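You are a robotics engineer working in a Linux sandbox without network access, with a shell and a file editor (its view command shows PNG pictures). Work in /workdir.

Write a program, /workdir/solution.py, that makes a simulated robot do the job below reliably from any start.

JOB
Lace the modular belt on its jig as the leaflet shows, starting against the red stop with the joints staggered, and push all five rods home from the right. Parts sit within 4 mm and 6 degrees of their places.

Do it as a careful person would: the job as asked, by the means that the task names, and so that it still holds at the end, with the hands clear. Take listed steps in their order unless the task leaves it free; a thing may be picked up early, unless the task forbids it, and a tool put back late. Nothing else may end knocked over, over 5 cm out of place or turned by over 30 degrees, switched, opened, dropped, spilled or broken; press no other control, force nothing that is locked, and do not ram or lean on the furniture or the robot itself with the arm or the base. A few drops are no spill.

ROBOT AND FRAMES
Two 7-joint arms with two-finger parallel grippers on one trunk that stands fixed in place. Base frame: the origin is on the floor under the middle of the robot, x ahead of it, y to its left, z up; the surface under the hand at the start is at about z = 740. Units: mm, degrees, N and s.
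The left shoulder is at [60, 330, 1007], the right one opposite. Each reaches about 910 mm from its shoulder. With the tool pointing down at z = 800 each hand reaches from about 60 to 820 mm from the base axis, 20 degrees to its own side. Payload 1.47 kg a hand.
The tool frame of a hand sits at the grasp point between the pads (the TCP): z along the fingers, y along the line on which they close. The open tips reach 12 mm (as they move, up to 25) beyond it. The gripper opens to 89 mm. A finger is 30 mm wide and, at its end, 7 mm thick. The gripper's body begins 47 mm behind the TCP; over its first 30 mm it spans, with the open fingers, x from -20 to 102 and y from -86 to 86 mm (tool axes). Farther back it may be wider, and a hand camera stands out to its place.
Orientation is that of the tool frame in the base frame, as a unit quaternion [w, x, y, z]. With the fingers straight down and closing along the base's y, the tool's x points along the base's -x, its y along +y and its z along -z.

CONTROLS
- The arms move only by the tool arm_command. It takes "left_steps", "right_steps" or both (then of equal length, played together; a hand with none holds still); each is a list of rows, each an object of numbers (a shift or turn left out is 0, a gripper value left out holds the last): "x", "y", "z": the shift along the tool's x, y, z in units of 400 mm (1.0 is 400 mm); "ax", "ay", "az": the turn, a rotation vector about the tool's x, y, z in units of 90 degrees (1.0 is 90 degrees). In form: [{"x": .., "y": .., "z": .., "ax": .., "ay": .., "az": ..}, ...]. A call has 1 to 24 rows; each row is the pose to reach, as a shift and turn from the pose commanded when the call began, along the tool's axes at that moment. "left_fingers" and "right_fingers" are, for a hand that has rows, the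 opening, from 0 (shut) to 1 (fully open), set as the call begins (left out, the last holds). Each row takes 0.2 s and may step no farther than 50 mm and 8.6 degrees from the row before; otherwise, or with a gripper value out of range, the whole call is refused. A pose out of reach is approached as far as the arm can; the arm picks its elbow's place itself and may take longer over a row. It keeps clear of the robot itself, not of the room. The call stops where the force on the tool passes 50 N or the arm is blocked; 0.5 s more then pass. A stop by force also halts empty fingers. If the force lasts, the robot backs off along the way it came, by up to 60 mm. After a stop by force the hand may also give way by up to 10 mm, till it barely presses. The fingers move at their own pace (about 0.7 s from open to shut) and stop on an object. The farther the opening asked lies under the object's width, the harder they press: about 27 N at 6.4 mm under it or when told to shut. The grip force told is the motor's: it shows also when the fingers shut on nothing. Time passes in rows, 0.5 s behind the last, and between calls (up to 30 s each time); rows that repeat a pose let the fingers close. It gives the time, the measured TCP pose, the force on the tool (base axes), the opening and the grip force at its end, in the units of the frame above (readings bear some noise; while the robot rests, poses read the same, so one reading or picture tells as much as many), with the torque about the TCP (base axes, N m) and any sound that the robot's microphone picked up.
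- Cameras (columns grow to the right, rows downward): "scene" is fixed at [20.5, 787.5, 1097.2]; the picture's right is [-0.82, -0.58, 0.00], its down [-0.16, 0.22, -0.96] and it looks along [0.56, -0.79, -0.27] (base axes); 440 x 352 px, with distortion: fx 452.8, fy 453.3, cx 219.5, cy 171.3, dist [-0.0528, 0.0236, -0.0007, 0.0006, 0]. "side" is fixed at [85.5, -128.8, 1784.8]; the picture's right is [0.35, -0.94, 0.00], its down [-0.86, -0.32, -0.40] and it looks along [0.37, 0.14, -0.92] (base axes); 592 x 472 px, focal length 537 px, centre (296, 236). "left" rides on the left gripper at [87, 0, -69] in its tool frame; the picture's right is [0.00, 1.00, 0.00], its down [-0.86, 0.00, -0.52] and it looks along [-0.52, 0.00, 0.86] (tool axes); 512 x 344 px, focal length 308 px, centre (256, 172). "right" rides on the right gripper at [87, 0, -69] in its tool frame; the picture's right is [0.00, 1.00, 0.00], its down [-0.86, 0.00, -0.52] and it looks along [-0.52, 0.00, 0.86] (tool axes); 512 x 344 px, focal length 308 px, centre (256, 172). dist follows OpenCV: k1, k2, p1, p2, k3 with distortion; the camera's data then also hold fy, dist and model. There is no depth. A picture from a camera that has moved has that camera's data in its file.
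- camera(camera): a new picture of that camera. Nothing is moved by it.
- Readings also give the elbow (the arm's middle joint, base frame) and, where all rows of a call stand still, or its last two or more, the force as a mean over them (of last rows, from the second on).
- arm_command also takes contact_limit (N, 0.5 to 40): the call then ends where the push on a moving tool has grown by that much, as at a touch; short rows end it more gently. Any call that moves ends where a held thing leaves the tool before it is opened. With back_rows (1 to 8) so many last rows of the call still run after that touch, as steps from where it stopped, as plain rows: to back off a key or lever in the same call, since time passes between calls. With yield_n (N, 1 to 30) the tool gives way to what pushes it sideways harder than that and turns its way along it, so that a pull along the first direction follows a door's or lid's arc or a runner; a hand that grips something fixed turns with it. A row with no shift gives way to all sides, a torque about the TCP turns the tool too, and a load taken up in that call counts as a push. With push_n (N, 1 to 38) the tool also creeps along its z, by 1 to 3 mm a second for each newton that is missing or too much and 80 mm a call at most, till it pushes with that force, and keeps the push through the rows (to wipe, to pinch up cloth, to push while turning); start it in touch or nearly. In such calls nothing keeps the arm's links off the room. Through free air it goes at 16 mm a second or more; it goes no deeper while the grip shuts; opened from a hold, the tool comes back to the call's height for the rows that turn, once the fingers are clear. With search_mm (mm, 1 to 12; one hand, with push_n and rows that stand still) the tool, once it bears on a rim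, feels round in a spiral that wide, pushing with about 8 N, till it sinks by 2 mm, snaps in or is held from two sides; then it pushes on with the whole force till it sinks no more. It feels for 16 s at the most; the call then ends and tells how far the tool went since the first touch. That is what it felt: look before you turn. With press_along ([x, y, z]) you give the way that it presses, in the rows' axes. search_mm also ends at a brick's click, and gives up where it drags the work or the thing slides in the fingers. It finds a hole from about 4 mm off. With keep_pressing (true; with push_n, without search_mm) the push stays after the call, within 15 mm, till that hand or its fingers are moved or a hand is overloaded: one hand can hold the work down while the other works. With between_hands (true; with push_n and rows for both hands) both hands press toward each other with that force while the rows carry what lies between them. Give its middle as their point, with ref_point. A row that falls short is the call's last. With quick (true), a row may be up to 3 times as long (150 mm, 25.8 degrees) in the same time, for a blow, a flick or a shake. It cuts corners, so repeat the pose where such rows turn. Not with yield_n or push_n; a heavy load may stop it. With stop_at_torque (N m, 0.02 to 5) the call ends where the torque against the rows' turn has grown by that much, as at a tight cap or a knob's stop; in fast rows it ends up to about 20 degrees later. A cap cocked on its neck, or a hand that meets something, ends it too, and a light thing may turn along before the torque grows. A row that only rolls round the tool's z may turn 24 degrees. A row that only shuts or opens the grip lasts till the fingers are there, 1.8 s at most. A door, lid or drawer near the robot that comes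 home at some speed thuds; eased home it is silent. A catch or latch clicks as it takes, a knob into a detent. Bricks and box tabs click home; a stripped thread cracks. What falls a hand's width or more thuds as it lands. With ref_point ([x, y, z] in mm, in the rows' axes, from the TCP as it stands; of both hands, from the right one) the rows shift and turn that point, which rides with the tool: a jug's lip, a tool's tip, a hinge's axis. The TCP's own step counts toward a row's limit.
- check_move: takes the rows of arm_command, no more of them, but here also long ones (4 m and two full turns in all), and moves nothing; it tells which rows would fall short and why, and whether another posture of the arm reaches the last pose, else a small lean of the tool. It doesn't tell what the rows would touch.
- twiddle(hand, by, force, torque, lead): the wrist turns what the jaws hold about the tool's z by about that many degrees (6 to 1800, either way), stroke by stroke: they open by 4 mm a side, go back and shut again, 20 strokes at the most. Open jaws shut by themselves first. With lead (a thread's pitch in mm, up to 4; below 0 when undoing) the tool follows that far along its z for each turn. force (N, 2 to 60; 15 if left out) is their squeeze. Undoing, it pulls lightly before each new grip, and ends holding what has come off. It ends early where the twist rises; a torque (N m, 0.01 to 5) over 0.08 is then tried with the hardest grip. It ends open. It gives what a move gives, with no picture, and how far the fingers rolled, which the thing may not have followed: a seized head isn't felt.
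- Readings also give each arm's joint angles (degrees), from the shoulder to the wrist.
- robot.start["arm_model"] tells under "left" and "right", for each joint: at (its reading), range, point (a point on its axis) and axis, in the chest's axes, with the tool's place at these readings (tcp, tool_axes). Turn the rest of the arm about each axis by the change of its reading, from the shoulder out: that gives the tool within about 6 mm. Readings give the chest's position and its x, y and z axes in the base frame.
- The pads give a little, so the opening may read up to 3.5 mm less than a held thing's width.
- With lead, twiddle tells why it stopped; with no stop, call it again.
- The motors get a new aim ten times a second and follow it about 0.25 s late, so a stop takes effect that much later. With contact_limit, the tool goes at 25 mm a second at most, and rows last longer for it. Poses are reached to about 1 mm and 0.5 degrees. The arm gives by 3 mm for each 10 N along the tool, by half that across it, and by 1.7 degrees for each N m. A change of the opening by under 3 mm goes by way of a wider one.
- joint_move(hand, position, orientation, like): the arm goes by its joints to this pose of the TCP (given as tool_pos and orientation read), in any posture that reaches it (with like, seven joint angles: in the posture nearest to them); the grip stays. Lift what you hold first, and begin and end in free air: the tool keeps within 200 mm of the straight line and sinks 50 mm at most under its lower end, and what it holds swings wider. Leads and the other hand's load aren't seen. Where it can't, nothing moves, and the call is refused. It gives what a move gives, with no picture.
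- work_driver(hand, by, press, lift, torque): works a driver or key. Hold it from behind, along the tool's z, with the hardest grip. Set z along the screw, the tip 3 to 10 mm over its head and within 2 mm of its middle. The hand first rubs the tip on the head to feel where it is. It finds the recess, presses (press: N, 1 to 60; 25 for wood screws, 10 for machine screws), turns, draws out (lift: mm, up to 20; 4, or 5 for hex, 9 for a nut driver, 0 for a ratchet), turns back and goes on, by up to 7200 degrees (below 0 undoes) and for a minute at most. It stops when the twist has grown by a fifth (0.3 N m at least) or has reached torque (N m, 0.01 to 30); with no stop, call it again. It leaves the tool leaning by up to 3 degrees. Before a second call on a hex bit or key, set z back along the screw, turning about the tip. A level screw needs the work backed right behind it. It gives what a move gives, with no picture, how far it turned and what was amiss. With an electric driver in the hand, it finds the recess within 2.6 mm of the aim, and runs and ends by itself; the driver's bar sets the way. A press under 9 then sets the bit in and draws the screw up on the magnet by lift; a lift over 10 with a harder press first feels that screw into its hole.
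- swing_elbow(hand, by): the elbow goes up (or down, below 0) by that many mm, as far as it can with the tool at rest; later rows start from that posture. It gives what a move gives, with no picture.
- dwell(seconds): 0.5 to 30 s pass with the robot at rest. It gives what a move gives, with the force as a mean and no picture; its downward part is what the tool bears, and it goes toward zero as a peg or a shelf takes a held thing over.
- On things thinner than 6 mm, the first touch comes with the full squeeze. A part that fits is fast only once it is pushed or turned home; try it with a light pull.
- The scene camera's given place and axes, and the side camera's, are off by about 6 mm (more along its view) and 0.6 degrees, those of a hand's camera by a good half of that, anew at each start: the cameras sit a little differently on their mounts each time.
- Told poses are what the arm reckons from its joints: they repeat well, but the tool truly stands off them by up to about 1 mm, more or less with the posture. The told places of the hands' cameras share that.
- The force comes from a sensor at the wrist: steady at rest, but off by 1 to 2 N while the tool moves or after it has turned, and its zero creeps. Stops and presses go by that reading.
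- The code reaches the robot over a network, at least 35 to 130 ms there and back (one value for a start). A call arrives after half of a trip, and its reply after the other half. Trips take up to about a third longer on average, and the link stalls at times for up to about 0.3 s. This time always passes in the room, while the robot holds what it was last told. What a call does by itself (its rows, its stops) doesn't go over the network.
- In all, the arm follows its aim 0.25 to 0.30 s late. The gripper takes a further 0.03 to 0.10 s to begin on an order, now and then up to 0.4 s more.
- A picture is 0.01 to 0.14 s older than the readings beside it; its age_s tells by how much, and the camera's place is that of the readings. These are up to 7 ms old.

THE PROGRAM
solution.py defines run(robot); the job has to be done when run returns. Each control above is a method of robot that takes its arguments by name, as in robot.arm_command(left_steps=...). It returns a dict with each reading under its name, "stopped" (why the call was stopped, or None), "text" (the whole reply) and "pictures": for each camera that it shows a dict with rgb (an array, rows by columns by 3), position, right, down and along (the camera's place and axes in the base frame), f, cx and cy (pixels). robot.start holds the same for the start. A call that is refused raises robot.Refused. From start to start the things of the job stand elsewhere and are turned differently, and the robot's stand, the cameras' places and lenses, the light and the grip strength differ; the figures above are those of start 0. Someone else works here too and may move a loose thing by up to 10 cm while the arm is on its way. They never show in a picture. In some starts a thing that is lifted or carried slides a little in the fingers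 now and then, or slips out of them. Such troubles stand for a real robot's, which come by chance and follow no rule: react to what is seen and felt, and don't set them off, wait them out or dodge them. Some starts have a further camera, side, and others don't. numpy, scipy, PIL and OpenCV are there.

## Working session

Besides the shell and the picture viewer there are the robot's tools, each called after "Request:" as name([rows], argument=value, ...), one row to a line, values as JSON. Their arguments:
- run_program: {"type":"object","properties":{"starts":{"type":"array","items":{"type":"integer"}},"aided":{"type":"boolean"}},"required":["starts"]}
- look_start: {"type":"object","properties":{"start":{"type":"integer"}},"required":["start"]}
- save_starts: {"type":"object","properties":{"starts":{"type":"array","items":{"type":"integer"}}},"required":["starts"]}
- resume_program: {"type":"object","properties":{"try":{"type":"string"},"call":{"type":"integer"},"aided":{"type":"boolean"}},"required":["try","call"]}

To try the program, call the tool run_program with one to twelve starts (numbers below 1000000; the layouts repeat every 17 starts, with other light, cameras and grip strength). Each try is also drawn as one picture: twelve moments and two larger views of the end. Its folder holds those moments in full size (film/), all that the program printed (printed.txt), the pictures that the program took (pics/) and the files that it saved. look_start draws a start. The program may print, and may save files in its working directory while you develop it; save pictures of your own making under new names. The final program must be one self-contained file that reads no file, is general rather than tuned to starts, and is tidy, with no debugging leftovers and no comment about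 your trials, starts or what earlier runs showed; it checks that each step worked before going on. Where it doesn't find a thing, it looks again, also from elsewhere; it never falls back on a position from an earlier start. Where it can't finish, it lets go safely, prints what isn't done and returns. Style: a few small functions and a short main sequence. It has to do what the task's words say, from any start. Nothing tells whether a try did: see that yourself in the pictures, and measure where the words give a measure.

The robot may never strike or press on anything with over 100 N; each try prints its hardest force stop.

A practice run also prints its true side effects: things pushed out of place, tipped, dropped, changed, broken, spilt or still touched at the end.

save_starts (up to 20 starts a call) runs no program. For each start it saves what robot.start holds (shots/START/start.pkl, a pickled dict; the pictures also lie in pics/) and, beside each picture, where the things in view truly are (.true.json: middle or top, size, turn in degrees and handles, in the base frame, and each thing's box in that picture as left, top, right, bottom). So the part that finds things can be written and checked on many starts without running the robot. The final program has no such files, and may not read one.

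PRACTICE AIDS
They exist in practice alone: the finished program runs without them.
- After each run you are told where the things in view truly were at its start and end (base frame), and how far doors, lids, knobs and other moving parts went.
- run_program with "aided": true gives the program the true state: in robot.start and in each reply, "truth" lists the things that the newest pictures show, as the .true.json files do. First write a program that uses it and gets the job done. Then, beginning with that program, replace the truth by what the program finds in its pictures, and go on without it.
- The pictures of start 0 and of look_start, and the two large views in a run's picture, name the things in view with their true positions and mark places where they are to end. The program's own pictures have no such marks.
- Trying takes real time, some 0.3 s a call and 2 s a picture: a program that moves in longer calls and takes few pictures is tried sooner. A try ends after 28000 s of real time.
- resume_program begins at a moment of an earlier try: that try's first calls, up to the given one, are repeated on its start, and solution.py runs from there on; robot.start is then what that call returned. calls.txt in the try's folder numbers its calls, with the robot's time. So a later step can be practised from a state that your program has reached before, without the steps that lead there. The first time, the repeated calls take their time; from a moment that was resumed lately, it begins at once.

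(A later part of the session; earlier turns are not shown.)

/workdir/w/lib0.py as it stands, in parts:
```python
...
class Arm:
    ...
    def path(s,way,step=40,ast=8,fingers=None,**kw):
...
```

```bash
cd /workdir && ls && ls runs | tail -20 && cat src/f_job.py
```

```text
pics
runs
shots
solution.py
src
src_007
src_011
src_015
src_018
src_025
start0
w
024_start307
024_start312
024_start316
024_start328
024_start356
024_start360
024_start386
024_start389
025_start500
025_start501
025_start502
025_start503
025_start504
025_start505
025_start506
025_start507
025_start508
025_start509
025_start510
025_start511


# ---------------------------------------------------------------- fetching things

MODULE_WIDTH, CORNER_WIDTH, ROD_WIDTH = 2 * HALF_DEPTH, HALF_BODY + HALF_DEPTH, 2 * ROD_RADIUS
HOVER_HEIGHT = 95.0
LOOKOUTS = [(-110, 140, 200), (-110, 290, 200), (-150, -25, 130), (10, 110, 160), (-230, 130, 160),
            (-20, 290, 160), (-230, 290, 160), (-110, 420, 200)]


def grasp(hand, thing, shift=0.0):
    """The tool's pose for lifting a thing: across a rod's shaft, or across a module's knuckles."""
    if thing.kind == "rod":
        tips = thing.pose @ pose(0, 68 + shift, -6)
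        lowest = 0.3 if abs(tips[1, 3]) < HALF_LANE else 0.3 - PLATE_HEIGHT
        return tool_pose(tips if tips[2, 3] > lowest else at_height(level(tips), lowest), -90, ROD_WIDTH)
    turn = 90 * hand.side + 180 * (abs(heading(thing.pose)) > 90)
    return tool_pose(thing.pose @ pose(0, shift, 2), turn, MODULE_WIDTH)


def width_of(thing):
    return ROD_WIDTH if thing.kind == "rod" else MODULE_WIDTH


def hover(hand, thing):
    """Brings the open hand to where its camera shows a thing well, and returns that view."""
    if thing.kind == "rod":
        hand.travel(pose(z=80) @ grasp(hand, thing) @ pose(35, -55), WIDE_OPEN)
    else:
        x, y, _ = thing.middle
        if lies_under_jig(thing) and -PLATE_LENGTH < x < 0:
            y = np.sign(y) * (HALF_LANE + 67)
        above = forward(pose(x, y, HOVER_HEIGHT, rz=heading(thing.pose)))
        hand.travel(tool_pose(above, 90 * hand.side, WIDE_OPEN), WIDE_OPEN)
    return hand.look()


def seek(bench, hand, thing, spots=()):
    """Looks for a missing thing at some (x, y), then around where it was; returns whether it turned up."""
    spots = sorted(spots, key=lambda spot: norm(spot - thing.middle[:2]))
    spots += [np.minimum(spot, (40, np.inf)) for spot in arc(*(spots or [thing.middle])[0][:2], 95, 0, 300, 6)]
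    while spots:
        x, y = spots[0]
        guess = Thing(thing.kind, pose(*(x, y, THICKNESS / 2) - thing.middle) @ thing.pose)
        for seen in bench.note(hover(hand, guess), thing.kind, guess.middle, 130):
            thing.pose = seen.pose
            return True
        spots = [spot for spot in spots if norm(spot - (x, y)) > 50]
    return False


def look_about(bench, kind, lookouts):
    """The loose things of this kind; while none is known, it uses up one lookout after another."""
    while not any(thing.kind == kind for thing in bench.loose):
        if not lookouts:
            raise Trouble(f"no {kind} is to be seen")
        (x, y, z), side = lookouts.pop(0)
        hand = bench.use(side)
        hand.travel(tool_pose(pose(x, y * side, z), 90 * side, WIDE_OPEN), WIDE_OPEN)
        view = hand.look()
        bench.note(view, kind, view.on_plane(view.centre[None], -PLATE_HEIGHT)[0], 280)
    return [thing for thing in bench.loose if thing.kind == kind]


def approach(bench, kind, near, begun):
    """Brings an open hand over the loose thing of this kind that is nearest to a point; returns both.

    If work on that thing has begun, it is not readily given up for another.
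    """
    lookouts = list(itertools.product(LOOKOUTS, (RIGHT, LEFT) if kind == "rod" else (LEFT, RIGHT)))
    for _ in range(20):
        thing = min(look_about(bench, kind, lookouts), key=lambda thing: norm(thing.middle - near))
        bench.loose.remove(thing)
        _, y, z = thing.middle
        hand = bench.use(RIGHT if kind == "rod" or y < (-HALF_LANE if z > 0 else 0) else LEFT)
        new = bench.note(hover(hand, thing), kind, thing.middle, 130)
        for seen in new:
            if apart(seen.pose, thing.pose) < 20:
                return hand, seen
        if begun and not new:
            if kind != "rod" and track(hand.view, thing, FREE, 4, bench.built, 0.72):
                bench.loose.append(thing)
                return hand, thing
            begun, near = seek(bench, hand, thing), thing.middle
    raise Trouble(f"no {kind} is to be seen clearly")


def attempts(bench, kind, place, near):
    """Time and again: a hand over a loose thing of this kind, that thing, and how often it was tried just there."""
    spots = []
    for _ in range(14):
        hand, thing = approach(bench, kind, near, bool(spots))
        thing.place = place
        spots.append(thing.middle)
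        yield hand, thing, sum(norm(spot - thing.middle) < 10 for spot in spots[:-1])
        near = thing.middle
    raise Trouble(f"the {kind} could not be brought to its place")


def take(hand, tool, width, lead, play):
    """Feels its way to the tool's pose and shuts the fingers; draws back unless they hold that width or a corner."""
    before, opening = hand.pose, hand.opening
    if hand.feel(tool @ pose(z=-lead), tool, step=4, force=4) < play:
        hand.grip(0)
        if hand.holds(width) or hand.holds(CORNER_WIDTH):
            return True
        hand.grip(opening)
    hand.move(hand.pose @ pose(z=-lead), before)
    return False


def surroundings(bench, thing):
    return [other for other in bench.loose + bench.belt if 0 < apart(other.pose, thing.pose) < 170] + [JIG]


def pick(bench, hand, thing, shift):
    """Grips a thing near that far from its middle, where the fingers have room; returns whether it holds."""
    opening, around = width_of(thing) + 10, surroundings(bench, thing)
    points = finger_shape(opening).points[::2]

    def merit(option):
        return min(clearance(apply(grasp(hand, thing, option), points), around), 4) - 0.05 * abs(option - shift)

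    shift = max([*range(-45, 1, 3), *range(15, 79, 3)] if thing.kind == "rod" else range(-12, 13, 3), key=merit)
    if hand.descend(grasp(hand, thing, shift) @ pose(z=-32), opening):
        views = [hand.view, hand.look()]
        seen = fit_rod(views, thing) if thing.kind == "rod" else fit_module(views, thing, around)
        return seen and take(hand, grasp(hand, thing, shift), width_of(thing), 23, 4)
    return False


def draw_clear(bench, hand, module):
    """Draws a gripped module out from under the jig's overhanging edge."""
    def trouble(shift):
        moved = Thing(module.kind, shift @ module.pose)
        crowded = any(overlap(moved, other, 1) for other in bench.loose if other is not module)
        return overlap(moved, JIG, 2.5), norm(shift[:3, 3]) + 30 * crowded

    if lies_under_jig(module, 2.5):
        shifts = [pose(*spot, 1) for radius in range(3, 110, 3) for spot in arc(0, 0, radius, 0, 330, 12)]
        hand.feel(min(shifts, key=trouble) @ hand.pose)


def let_go(hand):
    """Sets down whatever the fingers hold, where they are."""
    if hand.loaded:
        hand.feel(at_height(hand.pose, tip_reach(hand.opening) - PLATE_HEIGHT + 1), force=3)
        hand.grip(min(hand.opening + 8, WIDE_OPEN))


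def see_in_hand(bench, hand, thing):
    """Finds how a held thing lies in the fingers, should it have slid."""
    view = bench.look_at_jig(hand, thing)
    if fit([view], thing, (1, 1, 0.3, 0.2, 0.2, 0.5), 3, bench.built) < 0.8:
        slid = Thing(thing.kind, thing.pose)
        pivot = inv(thing.pose) @ hand.pose @ pose(z=tip_reach(hand.opening) - 5)
        search(view, slid, [pivot @ pose(x, 0, z, ry=tilt) @ inv(pivot)
                            for x in range(-20, 21, 2) for z in (-3, 0, 3) for tilt in range(-30, 31, 3)])
        if fit([view], slid, (1, 3, 2, 3, 4 * (thing.kind != "rod"), 1), 4, bench.built) > thing.match + 0.1:
            thing.pose, thing.match = slid.pose, slid.match


def carry(bench, hand, thing, target, height, via=()):
    """Lifts a gripped thing and carries it to the target; returns whether it is still held."""
    hold, width = inv(hand.pose) @ thing.pose, hand.opening
    way = [thing.middle[:2], *via, Thing(thing.kind, target).middle[:2]]
    if thing.kind != "rod":
        draw_clear(bench, hand, thing)
    held = hand.feel(pose(z=10) @ hand.pose, force=10) < 4 and hand.holds(width)
    held = held and hand.move(at_height(hand.pose, max(height, hand.pose[2, 3] + 10)), step=20) and hand.holds(width)
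    held = held and hand.travel(target @ inv(hold), height=hand.pose[2, 3], via=via) and hand.holds(width)
    thing.pose = hand.pose @ hold
    if not held:
        hand.grip(0)
        let_go(hand)
        bench.loose.remove(thing)
        seek(bench, hand, thing, [spot for a, b in zip(way, way[1:]) for spot in np.linspace(a, b, 12)])
    return held


# ---------------------------------------------------------------- modules that lie awkwardly

def lies_well(module):
    """Whether a module is upright, and free enough to be gripped near its middle."""
    upright = abs(module.pose[2, 0]) < 0.2 and module.pose[2, 2] > 0.8
    return upright and not lies_under_jig(module, 9 - half_length(module.kind) / 2)


def ways_to_tip(frame, kind, has_room):
    """Tool poses and widths for gripping a module, each with the attitude from which it then falls upright.

    One that lies on its back takes a leaning hand; where there is no room for that, it is only moved.
    """
    roll = (np.degrees(np.arctan2(-frame[2, 0], frame[2, 2])) + 10) % 360 - 10
    if frame[2, 1] > 0.7:
        for aside in (-10, 0, 10):
            end = frame @ pose(0, half_length(kind) - 14, THICKNESS / 2 + aside, rx=-90)
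            yield tool_pose(end, 90, MODULE_WIDTH), MODULE_WIDTH, pose(rx=45)
    elif frame[2, 1] > -0.7 and roll < 190:
        angle = roll - 55 if roll > 100 and has_room else roll
        attitude = pose(rz=90) @ pose(ry=roll) if roll > 100 and not has_room else pose(rz=-90) @ pose(ry=0.64 * angle)
        for y in knuckle_places(kind):
            tips = pose(-PITCH / 2, -y, THICKNESS / 2, ry=-angle) @ pose(10 if angle > 140 else -10, 0, -1.7)
            yield tool_pose(frame @ tips, 0, KNUCKLE_WIDTH), KNUCKLE_WIDTH, attitude
    if frame[2, 2] > 0.95 and lies_under_jig(Thing(kind, frame)):
        corner = frame @ pose((HALF_BODY - HALF_DEPTH) / 2, half_length(kind) + 7, 2)
        yield tool_pose(corner, 90, CORNER_WIDTH), CORNER_WIDTH, pose(rz=90)


def tip_onto_plate(bench, hand, module, choice):
    """Tips a module that is tumbled or hemmed in onto the free end of the plate; choice 0 takes the best grip."""
    stage = np.array([max(module.place[0, 3] - 70, 62 - PLATE_LENGTH) - half_length(module.kind), -35, 0])
    around, first = surroundings(bench, module), hand.view
    hand.move(hand.pose @ pose(10, 50 * hand.side))
    if not fit_module([first, hand.look()], module, around):
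        return
    ways = [(frame, *way) for frame in (module.pose, module.pose @ pose(rz=180))
            for way in ways_to_tip(frame, module.kind, norm(module.middle - stage) < 40 and 70 < heading(frame) < 110)]

    def merit(way):
        _, tool, width, _ = way
        room = clearance(apply(tool, finger_shape(width + 6).points[::4]), around)
        return 3 * min(room, 2) + 0.2 * tool[2, 3] - 0.05 * norm(tool[:3, 3] - stage) - 50 * abs(tool[2, 2])

    module.pose, tool, width, attitude = sorted(ways, key=merit, reverse=True)[choice % len(ways)]
    tipped = Thing(module.kind, attitude)
    target = pose(*stage[:2] - tipped.middle[:2], 30 - tipped.points[:, 2].min()) @ attitude
    if hand.descend(tool @ pose(z=-25), width + 6) and take(hand, tool, width, 12, 3):
        if carry(bench, hand, module, target, 45 + apply(inv(tool), module.points)[:, 2].max()):
            hand.feel(pose(z=-33) @ hand.pose, force=3)
            hand.grip(width + 5)
            hand.move(hand.pose @ pose(z=-45), step=5)
            module.pose = pose(*stage, rz=heading(attitude))


# ---------------------------------------------------------------- laying modules

FIRST_ROW, BELT_SHIFT = 26.3, 0.8
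KNUCKLE_OPENING = 17.0


def module_place(row, side):
    y = 3 * KNUCKLE_PITCH - 0.4 - half_length(ROWS[row][side == RIGHT])
    return pose(-FIRST_ROW - PITCH * row, side * y + BELT_SHIFT)


def knuckle_grasp(where):
    """The tool's pose for holding a module by one of its rear knuckles."""
    return tool_pose(where @ pose(-29, -KNUCKLE_PITCH / 4, 5.3), 180, KNUCKLE_WIDTH)


def set_down(bench, hand, module):
    """Carries a module past the belt and sets it on the plate behind its place; returns whether that worked."""
    (x, y), (start_x, start_y) = module.place[:2, 3], module.pose[:2, 3]
    spot = pose(max(x - MODULE_WIDTH, 12 - PLATE_LENGTH), y - BELT_SHIFT - 2.5 * np.sign(y))
    beside = np.sign(start_y) * (HALF_LANE + 60)
    via = [(start_x, max(start_y, beside, key=abs)), (spot[0, 3], beside)] if start_x > spot[0, 3] + 15 else []
    module.pose = forward(module.pose)
    if not carry(bench, hand, module, pose(z=17) @ spot, 45, via):
        return False
    see_in_hand(bench, hand, module)
    shift = spot @ inv(level(module.pose))
    hand.feel(at_height(shift @ hand.pose, hand.pose[2, 3] - 3), pose(z=-1.5) @ shift @ hand.pose, force=3)
    hand.grip(MODULE_WIDTH + 8)
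    hand.move(at_height(hand.pose, CLEAR_HEIGHT))
    module.pose = spot
    return True


def take_by_knuckle(bench, hand, module):
    """Grips the module on the plate by a rear knuckle; returns whether it holds."""
    hand.travel(pose(z=16) @ knuckle_grasp(module.pose), KNUCKLE_OPENING)
    for _ in range(3):
        if not track(bench.look_at_jig(hand, module), module, FLAT, 4, bench.built, 0.5):
            break
        if take(hand, knuckle_grasp(module.pose), KNUCKLE_WIDTH, 11, 2.5):
            return True
    return False


def offset(module, x):
    """How far the point at x on a module's middle line is ahead of its place, and to the left of it."""
    return apply(inv(module.place) @ module.pose, (x, 0, THICKNESS / 2))[:2] - (x, 0)


def sideways_aims(module, neighbours):
    """The offsets at which a module has most play as its knuckles enter, and at which it is to stay."""
    ahead = [offset(other, -PITCH / 2)[1] for other in neighbours if other.place[0, 3] > module.place[0, 3]]
    beside = [offset(other, 0)[1] for other in neighbours if other.place[0, 3] == module.place[0, 3]]
    entry = (max(ahead) + min(ahead + beside)) / 2 if ahead else sum(beside)
    return entry, beside[0] if beside else 0.7 * entry


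def slide_in(bench, hand, module):
    """Slides the held module along the plate into its place; returns whether it got there."""
    neighbours = [other for other in bench.belt[-3:] if other.place[0, 3] - module.place[0, 3] < 1.5 * PITCH and
                  abs(other.place - module.place)[1, 3] < half_length(other.kind) + half_length(module.kind) + 2]
    height, hold = hand.pose[2, 3] + 0.6, inv(knuckle_grasp(pose()))
    # A right module passes a tooth of the jig with its outer side, then its neighbour with its inner one.
    run_up = [(-31, 1.5), (-26, -2), (-20, -2)] if module.place[1, 3] < 0 else [(-30, 0), (-20, 0)]

    def slide(spots):
        module.pose = hand.pose @ hold
        home = hand.pose[:2, 3] - offset(module, PITCH / 2)
        hand.feel(*[pose(*home + spot, height, rx=180) for spot in spots], step=4)
        module.pose = hand.pose @ hold

    slide(run_up)
    for attempt, dither in enumerate((0, 0, 0, 0.4, -0.4, 0, 0.8, -0.8, 0.3, -0.3, 0, 0)):
        view = bench.look_at_jig(hand, module)
        for thing in (*neighbours, module):
            track(view, thing, (2, 1, 0.5, 0.2, 0.2, 1), 2.5, [*bench.built, module])
        hold = inv(hand.pose) @ module.pose
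        (x, y), (entry, stay) = offset(module, 0), sideways_aims(module, neighbours)
        if x > -1.4 - 0.1 * attempt and abs(y - stay) < 0.35 + 0.1 * attempt:
            return True
        if not hand.holds(KNUCKLE_WIDTH):
            break
        way = run_up + [(-17.5, entry + dither), (-11, entry + dither), (-6, stay), (0.3, stay)]
        slide([spot for spot in way if spot[0] > min(x - 6, -7)])
    return False


def seat(bench, hand, module):
    """Moves a module from the plate behind its place into that place; returns whether it got there."""
    for _ in range(3):
        if not take_by_knuckle(bench, hand, module):
            return False
        seated = slide_in(bench, hand, module)
        hand.grip(KNUCKLE_OPENING - 1)
        hand.move(pose(z=12) @ hand.pose, at_height(hand.pose, CLEAR_HEIGHT), step=20)
        if seated:
            return True
    raise Trouble(f"the {module.kind} does not go into its place")


def lay_module(bench, row, side):
    """Fetches the module that the leaflet shows on that side of a row, and lays it there."""
    place = module_place(row, side)
    for hand, module, misses in attempts(bench, ROWS[row][side == RIGHT], place, apply(place, (-MODULE_WIDTH, 0, 0))):
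        shift = (0, 0, None, 9, -9, None)[misses % 6]
        if shift is None or not lies_well(module):
            tip_onto_plate(bench, hand, module, misses // 3)
        elif pick(bench, hand, module, shift) and set_down(bench, hand, module) and seat(bench, hand, module):
            bench.loose.remove(module)
            bench.belt.append(module)
            return


# ---------------------------------------------------------------- lacing

def rod_place(bench):
    """Where the rod belongs that joins the last two rows."""
    x = np.mean([apply(bench.belt[index].pose, (way * PITCH / 2, 0, 0))[0] for index, way in ((-1, 1), (-3, -1))])
    return pose(x, BELT_SHIFT + 0.4 - 3 * KNUCKLE_PITCH, THICKNESS / 2)


def lay_aside(bench, hand, rod):
    """Lays a rod that could only be had by its front half on a free part of the table beside the jig."""
    others = [JIG] + [thing for thing in bench.loose if thing is not rod]
    spots = [pose(x, -HALF_LANE - ROD_LENGTH - 45, 10) for x in range(-20, -250, -10)]
    spot = max(spots, key=lambda spot: min(clearance(Thing("rod", spot).points[::9], others), 30))
    if carry(bench, hand, rod, spot, CLEAR_HEIGHT):
        let_go(hand)


def thread(bench, hand, rod):
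    """Leads the held rod a third of its length into the knuckles; returns whether it went in."""
    low = footprint(rod)[:, 1].max() < -HALF_LANE and abs(heading(rod.pose)) < 30
    if not carry(bench, hand, rod, rod.place @ pose(0, -ROD_LENGTH - 8, 15), 45 if low else CLEAR_HEIGHT):
        return False
    see_in_hand(bench, hand, rod)
    hold = inv(hand.pose) @ rod.pose
    depth = -inv(hold)[1, 3] - 30
    for x, z in ((0, 0.6), (0, 2.5), (0, -1.5), (2, 0.6), (-2, 0.6)):
        before, inside = (rod.place @ pose(x, y, z) @ inv(hold) for y in (-ROD_LENGTH - 6, depth))
        if hand.feel(before, inside, force=8) < 8:
            hand.grip(ROD_WIDTH + 12)
            rod.pose = hand.pose @ hold
            return True
    hand.move(before, pose(y=-25) @ before)
    let_go(hand)
    return False


def push_home(bench, hand, rod):
    """Pushes the rod's head with the shut fingers till it stops; returns whether it is seen to be home."""
    def behind_head(y):
        return tool_pose(rod.place @ pose(0, y - ROD_HEAD - 16, -5), -90, 0)

    out = (rod.pose - rod.place)[1, 3]
    hand.move(behind_head(out - 10))
    hand.grip(0)
    for force in (6, 12, 20):
        hand.feel(behind_head(-4), behind_head(force), force=force)
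        if (hand.pose - behind_head(0))[1, 3] > -1.5:
            break
    hand.move(pose(y=-5) @ hand.pose, at_height(pose(y=-5) @ hand.pose, CLEAR_HEIGHT))
    rod.pose = rod.place
    view = bench.look_at_jig(hand, rod)
    for module in bench.belt[-4:]:
        track(view, module, (2, 1, 0.3, 0, 0, 1), 2.5, bench.built)
    return head_is_home(view, rod)


def head_is_home(view, rod):
    """Whether the rod's head shows against the side of the belt, and ends there."""
    head, beyond = view.project(apply(rod.place, [(0, 1 - ROD_HEAD, 5), (0, -2.5 - ROD_HEAD, 5)]))
    across = np.outer(np.arange(-5, 6), (1, 0))
    seen = orange(view.colours(np.array([head + across, beyond + across]))).any(1)
    return seen[0] and not seen[1]


def lace(bench):
    """Fetches a rod and pushes it home through the last two rows, from the right."""
    place = rod_place(bench)
    for hand, rod, misses in attempts(bench, "rod", place, place[:3, 3]):
        if not pick(bench, hand, rod, (0, 0, 45, -24, 78, -45)[misses % 6]):
            continue
        if apart(hand.pose, rod.pose) > 0.55 * ROD_LENGTH:
            lay_aside(bench, hand, rod)
        elif thread(bench, hand, rod):
            if not push_home(bench, hand, rod):
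                raise Trouble("the rod does not go home")
            bench.loose.remove(rod)
            bench.rods.append(rod)
            return


def run(robot):
    bench = Bench(robot)
    try:
        for side in (RIGHT, LEFT):
            calibrate(bench.use(side))
        for row in range(len(ROWS)):
            for side in (LEFT, RIGHT):
                lay_module(bench, row, side)
            if row > 0:
                lace(bench)
    except (Trouble, robot.Refused) as trouble:
        print(f"Not done: {trouble}; {len(bench.belt)} of 12 modules are laid, {len(bench.rods)} of 5 rods are home.")
    for hand in bench.hands.values():
        let_go(hand)
        hand.park()
```

```bash
cd /workdir && cat src/d_hand.py && ls runs/025_start505 && ls runs/025_start505/pics | head -100 | tr '\n' ' '
```

```text
# ---------------------------------------------------------------- the hands

LEFT, RIGHT = 1, -1
WIDE_OPEN = 89.0
CLEAR_HEIGHT = 75.0  # of the TCP; the finger tips then pass over the flights
WORK_SPACE = pose(620, 0, TABLE_Z + PLATE_HEIGHT)  # stands in for the jig's frame while the jig is sought


def tool_pose(where, turn, opening):
    """The tool pointing down, with the middle of its finger tips at the given pose."""
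    return where @ pose(z=tip_reach(opening), rz=turn) @ pose(ry=180)


def nearest_on_path(path, point):
    places = []
    for start, end in zip(path, path[1:]):
        change, offset = coordinates(inv(start) @ end), coordinates(inv(start) @ point)
        places.append(start @ pose(*change * np.clip(offset @ change / (change @ change + 1e-9), 0, 1)))
    return min(places, key=lambda place: norm(coordinates(inv(place) @ point)))


class Hand:
    def __init__(self, robot, side):
        self.robot, self.side, self.name = robot, side, "left" if side == LEFT else "right"
        self.mount, self.view = CAMERA_MOUNT, None
        self.base = inv(WORK_SPACE)  # the base frame, as this hand's camera finds it from the jig
        self.read(robot.start)
        self.aim = self.told  # the commanded pose, from which the robot counts the next rows

    @property
    def pose(self):
        return self.base @ self.told

    def read(self, reply):
        w, x, y, z = reply[self.name + "_orientation"]
        self.told = pose(*reply[self.name + "_tool_pos"], *Rotation.from_quat([x, y, z, w]).as_rotvec(degrees=True))
        self.opening, self.force = reply[self.name + "_opening"], norm(reply[self.name + "_force"])
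        self.loaded = reply[self.name + "_grip_force"] > 5 and self.opening > 2
        _, self.lean, self.twist, *_ = reply[self.name + "_joint angles"]  # of the upper arm

    def command(self, rows, **options):
        """Sends poses in the base frame as one call; returns whether it ran to its end."""
        steps = [coordinates(inv(self.aim) @ row) / [400, 400, 400, 90, 90, 90] for row in rows]
        options[self.name + "_steps"] = [dict(zip(("x", "y", "z", "ax", "ay", "az"), map(float, s))) for s in steps]
        reply = self.robot.arm_command(**options)
        self.read(reply)
        aim = nearest_on_path([self.aim, *rows], self.told) if reply["stopped"] else rows[-1]
        miss = coordinates(inv(aim) @ self.told)
        astray = norm(miss) > 2.5 + 0.3 * max(self.force, options.get("contact_limit", 0))
        self.aim = aim @ pose(*miss.clip(-1, 1) * [0.2, 0.2, 0.2, 0.05, 0.05, 0.05])
        if astray or "the measured one" in reply["text"]:
            self.aim = self.told
        return not reply["stopped"] and norm(miss) < 10

    def move(self, *targets, step=40, **options):
        """Goes through the targets in straight lines, step mm a row; returns whether nothing stopped it."""
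        rows = [self.aim]
        for target in targets:
            change = coordinates(inv(self.base @ rows[-1]) @ target)
            count = int(max(norm(change[:3]) / step, norm(change[3:]) / 8.3)) + 1
            if norm(change) > step / 8 or target is targets[-1]:
                rows += [rows[-1] @ pose(*change * (k + 1) / count) for k in range(count)]
        rows.append(rows[-1])
        return all(self.command(rows[i:i + 24], **options) for i in range(1, len(rows), 24))

    def feel(self, *targets, step=5, force=5):
        """Goes slowly through the targets till it touches something; returns how far it is from the last."""
        self.move(*targets, step=step, contact_limit=force)
        return apart(self.pose, targets[-1])

    def turn_of(self, tool):
        """The heading of a tool pose, counted within the range of this wrist."""
        return ((heading(tool) * self.side + 30) % 360 - 30) * self.side

    def travel(self, target, opening=None, height=CLEAR_HEIGHT, via=()):
        """Goes up, across by way of some (x, y) and down to the target, rolling the wrist on its way."""
        up, over = (at_height(end, max(height, end[2, 3])) for end in (self.pose, target))
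        corners = [np.r_[corner, height] for corner in via] or [(up + over)[:3, 3] / 2]
        lengths = np.cumsum(norm(np.diff([up[:3, 3], *corners, over[:3, 3]], axis=0), axis=1) + 1)
        turns = np.interp(lengths, (0, lengths[-1]), (self.turn_of(up), self.turn_of(over)))
        between = [pose(*corner, rz=turn) @ pose(ry=180) for corner, turn in zip(corners, turns)]
        return self.move(up, *between, over, target, **self.fingers(opening))

    def descend(self, target, opening):
        """Goes across and feels its way down to the target; returns whether it got there."""
        self.travel(at_height(target, self.pose[2, 3]), opening)
        return self.feel(target) < 4

    def fingers(self, opening):
        return {} if opening is None else {self.name + "_fingers": opening / WIDE_OPEN}

    def grip(self, opening):
        self.command([self.aim] * 2, **self.fingers(opening))

    def holds(self, width):
        return abs(self.opening - width) < 3

    def park(self):
        """Goes to rest on its own side; lifting the elbow there untwists the arm and keeps it off its limits."""
        reaches_out = self.lean > 0 and abs(self.twist) > 40
        rest = tool_pose(pose(30 if reaches_out else -240, 400 * self.side, 150), 90 * self.side, WIDE_OPEN)
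        if apart(self.pose, rest) > 60:
            self.travel(rest)
        for _ in range(5):
            if abs(self.twist) > 25:
                self.read(self.robot.swing_elbow(hand=self.name, by=200))

    def look(self):
        picture = self.robot.camera(camera=self.name)["pictures"][self.name]
        self.view = View(picture, self.pose, self.opening, self.mount)
        return self.view
calls.txt
film
film.png
pics
printed.txt
solution.py
000_left.json 000_left.png 000_right.json 000_right.png 000_scene.json 000_scene.png 000_side.json 000_side.png 009_right.json 009_right.png 012_right.json 012_right.png 016_left.json 016_left.png 018_left.json 018_left.png 021_left.json 021_left.png 023_left.json 023_left.png 027_left.json 027_left.png 035_left.json 035_left.png 041_left.json 041_left.png 046_left.json 046_left.png 048_left.json 048_left.png 050_left.json 050_left.png 056_left.json 056_left.png 060_left.json 060_left.png 067_left.json 067_left.png 074_left.json 074_left.png 079_left.json 079_left.png 081_left.json 081_left.png 083_left.json 083_left.png 088_left.json 088_left.png 092_left.json 092_left.png 099_left.json 099_left.png 105_left.json 105_left.png 110_left.json 110_left.png 112_left.json 112_left.png 117_left.json 117_left.png 120_left.json 120_left.png 123_left.json 123_left.png 125_left.json 125_left.png 129_left.json 129_left.png 136_left.json 136_left.png 141_left.json 141_left.png 146_left.json 146_left.png 148_left.json 148_left.png 150_left.json 150_left.png 157_right.json 157_right.png 160_right.json 160_right.png 163_right.json 163_right.png 170_right.json 170_right.png 179_right.json 179_right.png 182_left.json 182_left.png 186_left.json 186_left.png 192_left.json 192_left.png 198_left.json 198_left.png 202_left.json 202_left.png 204_left.json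 204_left.png 
```

```bash
cd /workdir && cut -c1-260 runs/025_start505/calls.txt | sed -n 155,185p; wc -l runs/025_start505/calls.txt; grep -n 'contact_limit.: 6\|contact_limit=6\|contact_limit.: 12\|contact_limit=12\|contact_limit.: 20\|contact_limit=20' runs/025_start50[59]/calls.txt | cut -c1-300
```

```text
155 276.9 s arm_command
156 278.4 s arm_command
157 279.9 s arm_command
158 281.1 s arm_command
159 283.4 s arm_command
160 283.5 s camera
161 285.4 s arm_command
162 286.7 s arm_command
163 288.0 s arm_command
164 291.4 s arm_command
165 291.5 s camera
166 293.5 s arm_command
167 294.8 s arm_command
168 297.5 s arm_command
169 297.6 s camera
170 300.0 s arm_command
171 300.1 s camera
172 301.7 s arm_command
173 303.1 s arm_command
174 306.6 s arm_command
175 307.7 s swing_elbow
176 310.0 s arm_command
177 310.1 s camera
178 312.9 s arm_command
179 317.1 s arm_command
180 317.2 s camera
181 320.1 s arm_command
182 321.9 s arm_command
183 323.1 s arm_command
184 324.6 s arm_command
185 326.5 s arm_command
436 runs/025_start505/calls.txt
```

```bash
cd /workdir && cat src/a_geo.py src/e_cal.py; cat src/dev.py
```

```text
"""Laces a modular belt on its jig, row by row and rod by rod, in the order of the leaflet.

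All things are found by fitting the edges of their known shapes to the hand cameras' pictures.
Poses are 4 x 4 matrices in the jig's frame; lengths are in mm, angles in degrees, forces in N.
"""
import copy
import functools
import itertools

import cv2
import numpy as np
from numpy.linalg import inv, norm
from scipy.fft import fft2, ifft2
from scipy.signal import fftconvolve
from scipy.spatial.transform import Rotation

# The leaflet's rows from the red stop on, each as (left module, right module).
ROWS = [("long belt", "short belt"), ("short flight", "long flight"), ("long belt", "short belt"),
        ("short belt", "long belt"), ("long flight", "short flight"), ("short belt", "long belt")]

TABLE_Z = 740.0
PITCH, KNUCKLE_PITCH, KNUCKLE_WIDTH = 38.0, 24.0, 11.2
THICKNESS, HALF_BODY, HALF_DEPTH, FLIGHT_TOP = 14.0, 11.4, 26.0, 39.0
ROD_LENGTH, ROD_HEAD, ROD_RADIUS, RACK_HEIGHT = 143.0, 7.1, 3.0, 17.0
PLATE_HEIGHT, PLATE_LENGTH, HALF_LANE, TOOTH_DEPTH, FIRST_TOOTH = 30.0, 272.0, 73.3, 8.8, 27.2


# ---------------------------------------------------------------- poses and shapes

def pose(x=0.0, y=0.0, z=0.0, rx=0.0, ry=0.0, rz=0.0):
    matrix = np.eye(4)
    matrix[:3, :3] = Rotation.from_rotvec([rx, ry, rz], degrees=True).as_matrix()
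    matrix[:3, 3] = x, y, z
    return matrix


def coordinates(matrix):
    """The inverse of pose(): shift and rotation vector."""
    return np.r_[matrix[:3, 3], Rotation.from_matrix(matrix[:3, :3]).as_rotvec(degrees=True)]


def apply(matrix, points):
    return np.asarray(points, float) @ matrix[:3, :3].T + matrix[:3, 3]


def heading(matrix):
    """The turn about the vertical, taken from the y axis: 0 where that points to the robot's left."""
    return np.degrees(np.arctan2(-matrix[0, 1], matrix[1, 1]))


def level(matrix):
    return pose(*matrix[:3, 3], rz=heading(matrix))


def forward(matrix):
    """The pose, or the one half a turn from it, whichever heads less than 90 degrees off."""
    return matrix @ pose(rz=180 * (abs(heading(matrix)) > 90))


def at_height(matrix, z):
    return pose(z=z - matrix[2, 3]) @ matrix


def apart(a, b):
    return norm((a - b)[:3, 3])


def unit(vectors):
    return vectors / np.maximum(norm(vectors, axis=-1, keepdims=True), 1e-9)


def prism(outline, ys):
    """A convex solid along y, as its two end faces; the outline is in x and z."""
    return np.array([[(x, y, z) for x, z in outline] for y in ys], float)


def box(xs, ys, zs):
    return prism([(xs[0], zs[0]), (xs[1], zs[0]), (xs[1], zs[1]), (xs[0], zs[1])], ys)


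def arc(x, z, radius, start, end, count):
    return [(x + radius * np.cos(a), z + radius * np.sin(a)) for a in np.radians(np.linspace(start, end, count))]


def cone(ys, radii):
    return np.concatenate([prism(arc(0, 0, r, 0, 345, 24), [y]) for y, r in zip(ys, radii)])


def face_planes(solid):
    """Outward normals and offsets of a solid's sides, then of its two ends."""
    first, second = solid
    normals = unit(np.vstack([np.cross(np.roll(first, -1, 0) - first, second - first), [[0, 1, 0]] * 2]))
    points = np.vstack([first, first[0], second[0]])
    normals *= np.sign(((points - solid.mean((0, 1))) * normals).sum(1))[:, None]
    return normals, (normals * points).sum(1)


class Shape:
    """A union of convex solids, with points along their edges and the faces that meet there."""

    def __init__(self, solids, spacing=1.5):
        self.solids = solids
        self.planes = [face_planes(solid) for solid in solids]
        samples = []
        for (first, second), (normals, _) in zip(solids, self.planes):
            for i in range(len(first)):
                for a, b, other in ((first[i - 1], first[i], -2), (second[i - 1], second[i], -1),
                                    (first[i], second[i], i)):
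                    count = max(1, int(norm(b - a) / spacing))
                    samples += [(a + (b - a) * (k + 0.5) / count, unit(b - a), normals[:-2][i - 1], normals[other])
                                for k in range(count)]
        self.points, self.tangents, self.normals_a, self.normals_b = np.array(samples).transpose(1, 0, 2)


def half_length(kind):
    return (2 if "long" in kind else 1) * KNUCKLE_PITCH - 0.4


def knuckle_places(kind):
    """Where along a module its front knuckles are; the rear ones are at the opposite places."""
    return np.arange(KNUCKLE_WIDTH / 2 - half_length(kind), half_length(kind), KNUCKLE_PITCH)


def module_shape(kind):
    """Origin in the middle of the underside, y along the hinges."""
    half, radius = half_length(kind), THICKNESS / 2
    outline = [(HALF_BODY, 0)] + arc(PITCH / 2, radius, radius, -90, 90, 11) + [(HALF_BODY, THICKNESS)]
    solids = [box((-HALF_BODY, HALF_BODY), (-half, half), (0, THICKNESS))]
    for y in knuckle_places(kind):
        knuckle = prism(outline, (y - KNUCKLE_WIDTH / 2, y + KNUCKLE_WIDTH / 2))
        solids += [knuckle, knuckle * [-1, -1, 1]]
    if "flight" in kind:
        solids.append(box((-1.9, 1.9), (1 - half, half - 1), (THICKNESS, FLIGHT_TOP - 0.3)))
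    return Shape(solids)


def rod_shape():
    """Origin under the head, y toward the tip."""
    return Shape([cone((-ROD_HEAD, 0), (5, 5)), cone((0, ROD_LENGTH - 5), (ROD_RADIUS, ROD_RADIUS)),
                  cone((ROD_LENGTH - 5, ROD_LENGTH), (ROD_RADIUS, 0.9))], 1.0)


def jig_shape():
    """Origin on the plate at the red stop, in the middle of the lane; the rows follow along -x."""
    right, left = -HALF_LANE - TOOTH_DEPTH, HALF_LANE + 12
    teeth = [box((-x - 8, -x + 8), (right, -HALF_LANE), (0, 5.1)) for x in FIRST_TOOTH + PITCH * np.arange(len(ROWS))]
    return Shape([box((-PLATE_LENGTH, 10.3), (right + 0.3, left), (-9.5, 0)),
                  box((0, 10.3), (right, HALF_LANE), (0, 11.8)),
                  box((-PLATE_LENGTH, 10.3), (HALF_LANE, left), (0, 11.9))] + teeth, 2.0)


def tip_reach(opening):
    """How far the finger tips reach beyond the TCP."""
    return np.sqrt(55.0 ** 2 - (opening / 2 - 8.9) ** 2) - 29.4


def finger_shape(opening):
    """Plates, pads, backs and links of both fingers in the tool's frame."""
    def slab(half, short, ys):
        end = tip_reach(opening) - short
        corners = arc(half - 4, end - 4, 4, 0, 90, 5) + arc(4 - half, end - 4, 4, 90, 180, 5)
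        return prism([(half, end - 45)] + corners + [(-half, end - 45)], opening / 2 + np.array(ys))

    solids = [slab(16.1, 0, (2.2, 7)), slab(14.9, 1.2, (0.2, 2.2)), slab(8, 9.2, (7, 14)), slab(16, 38, (0, 26))]
    return Shape(solids + [solid * [1, -1, 1] for solid in solids], 1.0)


SHAPES = {kind: module_shape(kind) for row in ROWS for kind in row}
SHAPES.update(rod=rod_shape(), jig=jig_shape())


class Thing:
    def __init__(self, kind, where, shape=None):
        self.kind, self.pose, self.shape = kind, where, shape or SHAPES[kind]
        self.match = 0.0  # the share of its edges that the pictures confirmed
        self.place = None  # the pose in which it is to end

    @property
    def points(self):
        return apply(self.pose, self.shape.points)

    @property
    def middle(self):
        return footprint(self).mean(0)


JIG = Thing("jig", pose())


def footprint(thing, margin=0.0):
    """The corners of a box around a thing, at its mean height."""
    low, high = thing.shape.points.min(0) - margin, thing.shape.points.max(0) + margin
    corners = (low[0], low[1]), (high[0], low[1]), (high[0], high[1]), (low[0], high[1])
    return apply(thing.pose, [(x, y, (low[2] + high[2]) / 2) for x, y in corners])


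def overlap(a, b, margin=-10):
    outlines = [footprint(thing, 0 if thing.kind == "rod" else margin)[:, :2].astype(np.float32) for thing in (a, b)]
    return cv2.intersectConvexConvex(*outlines)[0] > 0


def coincide(a, b):
    """Whether two sightings may be of one thing."""
    astray = a.kind == "rod" and abs(apply(inv(a.pose), b.points)[:, 0]).max() > 11
    return a.kind == b.kind and overlap(a, b) and not astray


def clearance(points, things):
    """About how far the points keep from the things."""
    return min((apply(inv(thing.pose), points) @ normals.T - offsets).max(1).min()
               for thing in things for normals, offsets in thing.shape.planes)


# ---------------------------------------------------------------- the bench

class Trouble(Exception):
    """The job cannot be carried on."""


def place_camera(views):
    """Finds roughly how the camera sits on the hand, by the dark fingers that all the views share."""
    view = copy.copy(views[0])
    view.image = np.max([each.image for each in views], 0)
    fingers = Thing("fingers", view.fingers.pose, view.fingers.shape)
    search(view, fingers, [view.mount @ pose(x, y, 2 * z) @ inv(view.mount)
                           for x, y, z in itertools.product(range(-9, 10), repeat=3)])
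    return inv(fingers.pose) @ view.camera


def reconcile(hand, first, second, jig):
    """Adjusts the camera's mount and the jig's pose to two views; returns whether both then agree."""
    mount = place_camera([first, second])
    start = level(first.fingers.pose @ mount @ inv(first.camera) @ jig.pose)

    def place(values):
        first.mount = second.mount = mount @ pose(*values[:6])
        jig.pose = start @ pose(*values[6:9], rz=values[9])
        second.fingers.pose = hand.pose @ pose(*values[10:])

    sights = [(view, thing) for view in (first, second) for thing in (jig, view.fingers)]
    refine(sights, place, (3, 3, 3, 0.4, 0.4, 0.4, 3, 3, 3, 1, 0.4, 0.4, 0.4, 0.04, 0.04, 0.04), 4)
    return all(refine([sight], lambda values: None, [0], 0) > 0.5 for sight in sights)


def calibrate(hand):
    """Looks about till the jig shows; finds where it stands and how the camera sits on the hand."""
    for x, y, z in ((-115, -40, 150), (-115, -40, 190), (-40, -40, 190), (-190, -40, 190), (-115, 80, 220)):
        hand.travel(tool_pose(pose(x, y * hand.side, z), 90 * hand.side, WIDE_OPEN), WIDE_OPEN)
        first = hand.look()
        jig = find_jig(first)
        if jig:
            hand.travel(tool_pose(level(jig.pose) @ pose(-110, 0, 95), 180, WIDE_OPEN))
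            if reconcile(hand, first, hand.look(), jig):
                hand.mount, hand.base = first.mount, inv(jig.pose) @ hand.base
                return
    raise Trouble("the jig is nowhere to be seen")


class Bench:
    """The hands, and what is known of the things."""

    def __init__(self, robot):
        self.hands = {side: Hand(robot, side) for side in (LEFT, RIGHT)}
        self.loose, self.belt, self.rods = [], [], []

    @property
    def built(self):
        return [JIG, *self.belt, *self.rods]

    def use(self, side):
        """The hand of that side, with the other one out of its way."""
        self.hands[-side].park()
        if abs(self.hands[side].twist) > 40:
            self.hands[side].park()
        return self.hands[side]

    def look_at_jig(self, hand, *things):
        """A close view, set right by what it shows of the jig."""
        view, jig = hand.look(), Thing("jig", pose())
        if track(view, jig, (0.3, 0.3, 0.3, 0, 0, 0), 2, [*self.belt[-6:], *things], 0.5):
            hand.base = inv(jig.pose) @ hand.base
            view.fingers.pose = hand.pose
        return view

    def note(self, view, kind, point, radius):
        """Takes note of the loose things that a view shows around a point; returns the new ones of this kind."""
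        found = find_rods(view) + find_modules(view, -PLATE_HEIGHT, point, radius)
        if abs(point[1]) < HALF_LANE + 30:
            found += [module for module in find_modules(view, 0, (-PLATE_LENGTH / 2, 0), 170)
                      if overlap(module, JIG) and not any(overlap(module, laid) for laid in self.belt)]

        def is_new(thing):
            return thing.kind == kind and not any(coincide(old, thing) for old in self.loose)

        sure = list(filter(is_sure, found))
        if kind != "rod" and not any(is_new(thing) and norm(thing.middle - point) < radius - 70 for thing in sure):
            for module in find_tumbled(view, kind, point, self.built + sure):
                found = [module] + [thing for thing in found if thing in sure or not overlap(thing, module)]
        new = sorted(filter(is_new, found), key=lambda thing: norm(thing.middle - point))
        self.loose = found + [old for old in self.loose if not any(overlap(old, thing) for thing in found)]
        return new


import pickle, time, traceback, sys
np.set_printoptions(precision=2, suppress=True, linewidth=200)
DEV = []
TRACE = globals().get('TRACE') or open('trace.txt', 'w')
def say(*a):
    print(*[round(float(x), 2) if isinstance(x, float) else x for x in a], file=TRACE, flush=True)
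def show(t):
    return f'{t.kind} {coordinates(t.pose)} m{t.match:.2f}'
class Spy:
    def __init__(s, robot):
        s.r = robot; s.start = robot.start; s.Refused = robot.Refused; s.n = 0
    def __getattr__(s, k):
        def f(**a):
            r = getattr(s.r, k)(**a); s.n += 1
            DEV.append((k, a, r))
            g = sys._getframe(1)
            while g.f_code.co_name in ('command', '_command', 'move', '<genexpr>', 'feel', 'travel', 'grip', 'look', 'look_at_jig', 'w', 'slide', 'hover', 'descend'): g = g.f_back
            if k != 'camera':
                h = a.get('hand') or ('left' if 'left_steps' in a else 'right')
                extra = [l[:110] for l in r['text'].split('\n') if not l.startswith(('left', 'right', 'chest', 'time'))]
                say(f'  #{s.n}', g.f_code.co_name, r.get('time'), h[0], r.get(h + '_tool_pos'), 'F', r.get(h + '_force'), 'o', r.get(h + '_opening'), *extra)
            else:
                say(f'  #{s.n}', g.f_code.co_name, 'camera', a['camera'])
            return r
        return f
def wrap(name, after):
    f = globals()[name]
    def w(*a, **k):
        r = f(*a, **k); after(r, *a); return r
    globals()[name] = w
wrap('track', lambda r, v, t, *a: say('    track', show(t), r))
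wrap('calibrate', lambda r, h: say('CAL', h.name, coordinates(inv(h.base)), coordinates(inv(CAMERA_MOUNT) @ h.mount)))
wrap('approach', lambda r, *a: say('APPROACH', r[0].name, show(r[1])))
wrap('find_modules', lambda r, *a: say('    found', [f'{t.kind} {t.pose[:3, 3].round()} {t.match:.2f}' for t in r]))
wrap('find_tumbled', lambda r, *a: say('    tumbled', [show(t) for t in r]))
wrap('fit_module', lambda r, v, t, o: say('    fit_module', r, show(t)))
wrap('find_rods', lambda r, *a: r and say('    rods', [show(t) for t in r]))
wrap('sideways_aims', lambda r, m, n: say('  AIMS at', offset(m, 0), 'front', offset(m, 19), 'aims', np.array(r), [offset(o, -19) for o in n]))
for _n in ('see_in_hand', 'pick', 'carry', 'set_down', 'take_by_knuckle', 'slide_in', 'thread', 'push_home', 'tip_onto_plate', 'seek', 'lay_aside'):
    wrap(_n, lambda r, b, h, t, *a, _n=_n: say(_n.upper(), r, show(t)))
_run = run
def run(robot):
    t0 = time.time()
    try:
        _run(Spy(robot))
    finally:
        say('real', time.time() - t0, time.ctime(t0))
        if not globals().get('REPLAY'): pickle.dump((robot.start, DEV), open('log.pkl', 'wb'))
```

```bash
cd /workdir && cat > w/last_right.py <<'EOF'
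import sys, glob, os, re
from PIL import Image, ImageDraw
rows=[]
for d in sys.argv[1:]:
    fs=sorted(glob.glob(d+'/pics/*_left.png')+glob.glob(d+'/pics/*_right.png'))
    out=[]
    for a,b in zip(fs, fs[1:]+['end_left']):
        if 'right.png' in a and 'left' in os.path.basename(b): out.append(a)
    print(d,[os.path.basename(f) for f in out])
    rows.append(out[-5:])
W,H=512,344
im=Image.new('RGB',(W*3,H*2*len(rows)))
for i,r in enumerate(rows):
    for j,f in enumerate(r):
        p=Image.open(f).convert('RGB'); ImageDraw.Draw(p).text((4,4),f[5:],fill=(255,0,0))
        im.paste(p,(W*(j%3),H*(2*i+j//3)))
im.save('w/m.png')
EOF
python3 w/last_right.py runs/025_start505; ls runs/025_start505/pics | grep png | tr '\n' ' '
```

```text
runs/025_start505 ['012_right.png', '179_right.png', '280_right.png', '336_right.png', '432_right.png', '486_right.png']
000_left.png 000_right.png 000_scene.png 000_side.png 009_right.png 012_right.png 016_left.png 018_left.png 021_left.png 023_left.png 027_left.png 035_left.png 041_left.png 046_left.png 048_left.png 050_left.png 056_left.png 060_left.png 067_left.png 074_left.png 079_left.png 081_left.png 083_left.png 088_left.png 092_left.png 099_left.png 105_left.png 110_left.png 112_left.png 117_left.png 120_left.png 123_left.png 125_left.png 129_left.png 136_left.png 141_left.png 146_left.png 148_left.png 150_left.png 157_right.png 160_right.png 163_right.png 170_right.png 179_right.png 182_left.png 186_left.png 192_left.png 198_left.png 202_left.png 204_left.png 211_right.png 214_right.png 221_right.png 226_right.png 231_right.png 233_right.png 237_right.png 241_right.png 247_right.png 256_right.png 258_right.png 261_right.png 268_right.png 273_right.png 277_right.png 280_right.png 286_left.png 289_left.png 296_left.png 301_left.png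 305_left.png 307_left.png 310_left.png 317_right.png 320_right.png 327_right.png 336_right.png 339_left.png 343_left.png 349_left.png 354_left.png 358_left.png 361_left.png 365_left.png 368_left.png 374_left.png 380_left.png 384_left.png 386_left.png 392_right.png 395_right.png 402_right.png 409_right.png 411_right.png 414_right.png 421_right.png 426_right.png 430_right.png 432_right.png 439_left.png 441_left.png 444_left.png 450_left.png 455_left.png 459_left.png 462_left.png 469_right.png 472_right.png 478_right.png 486_right.png 
```

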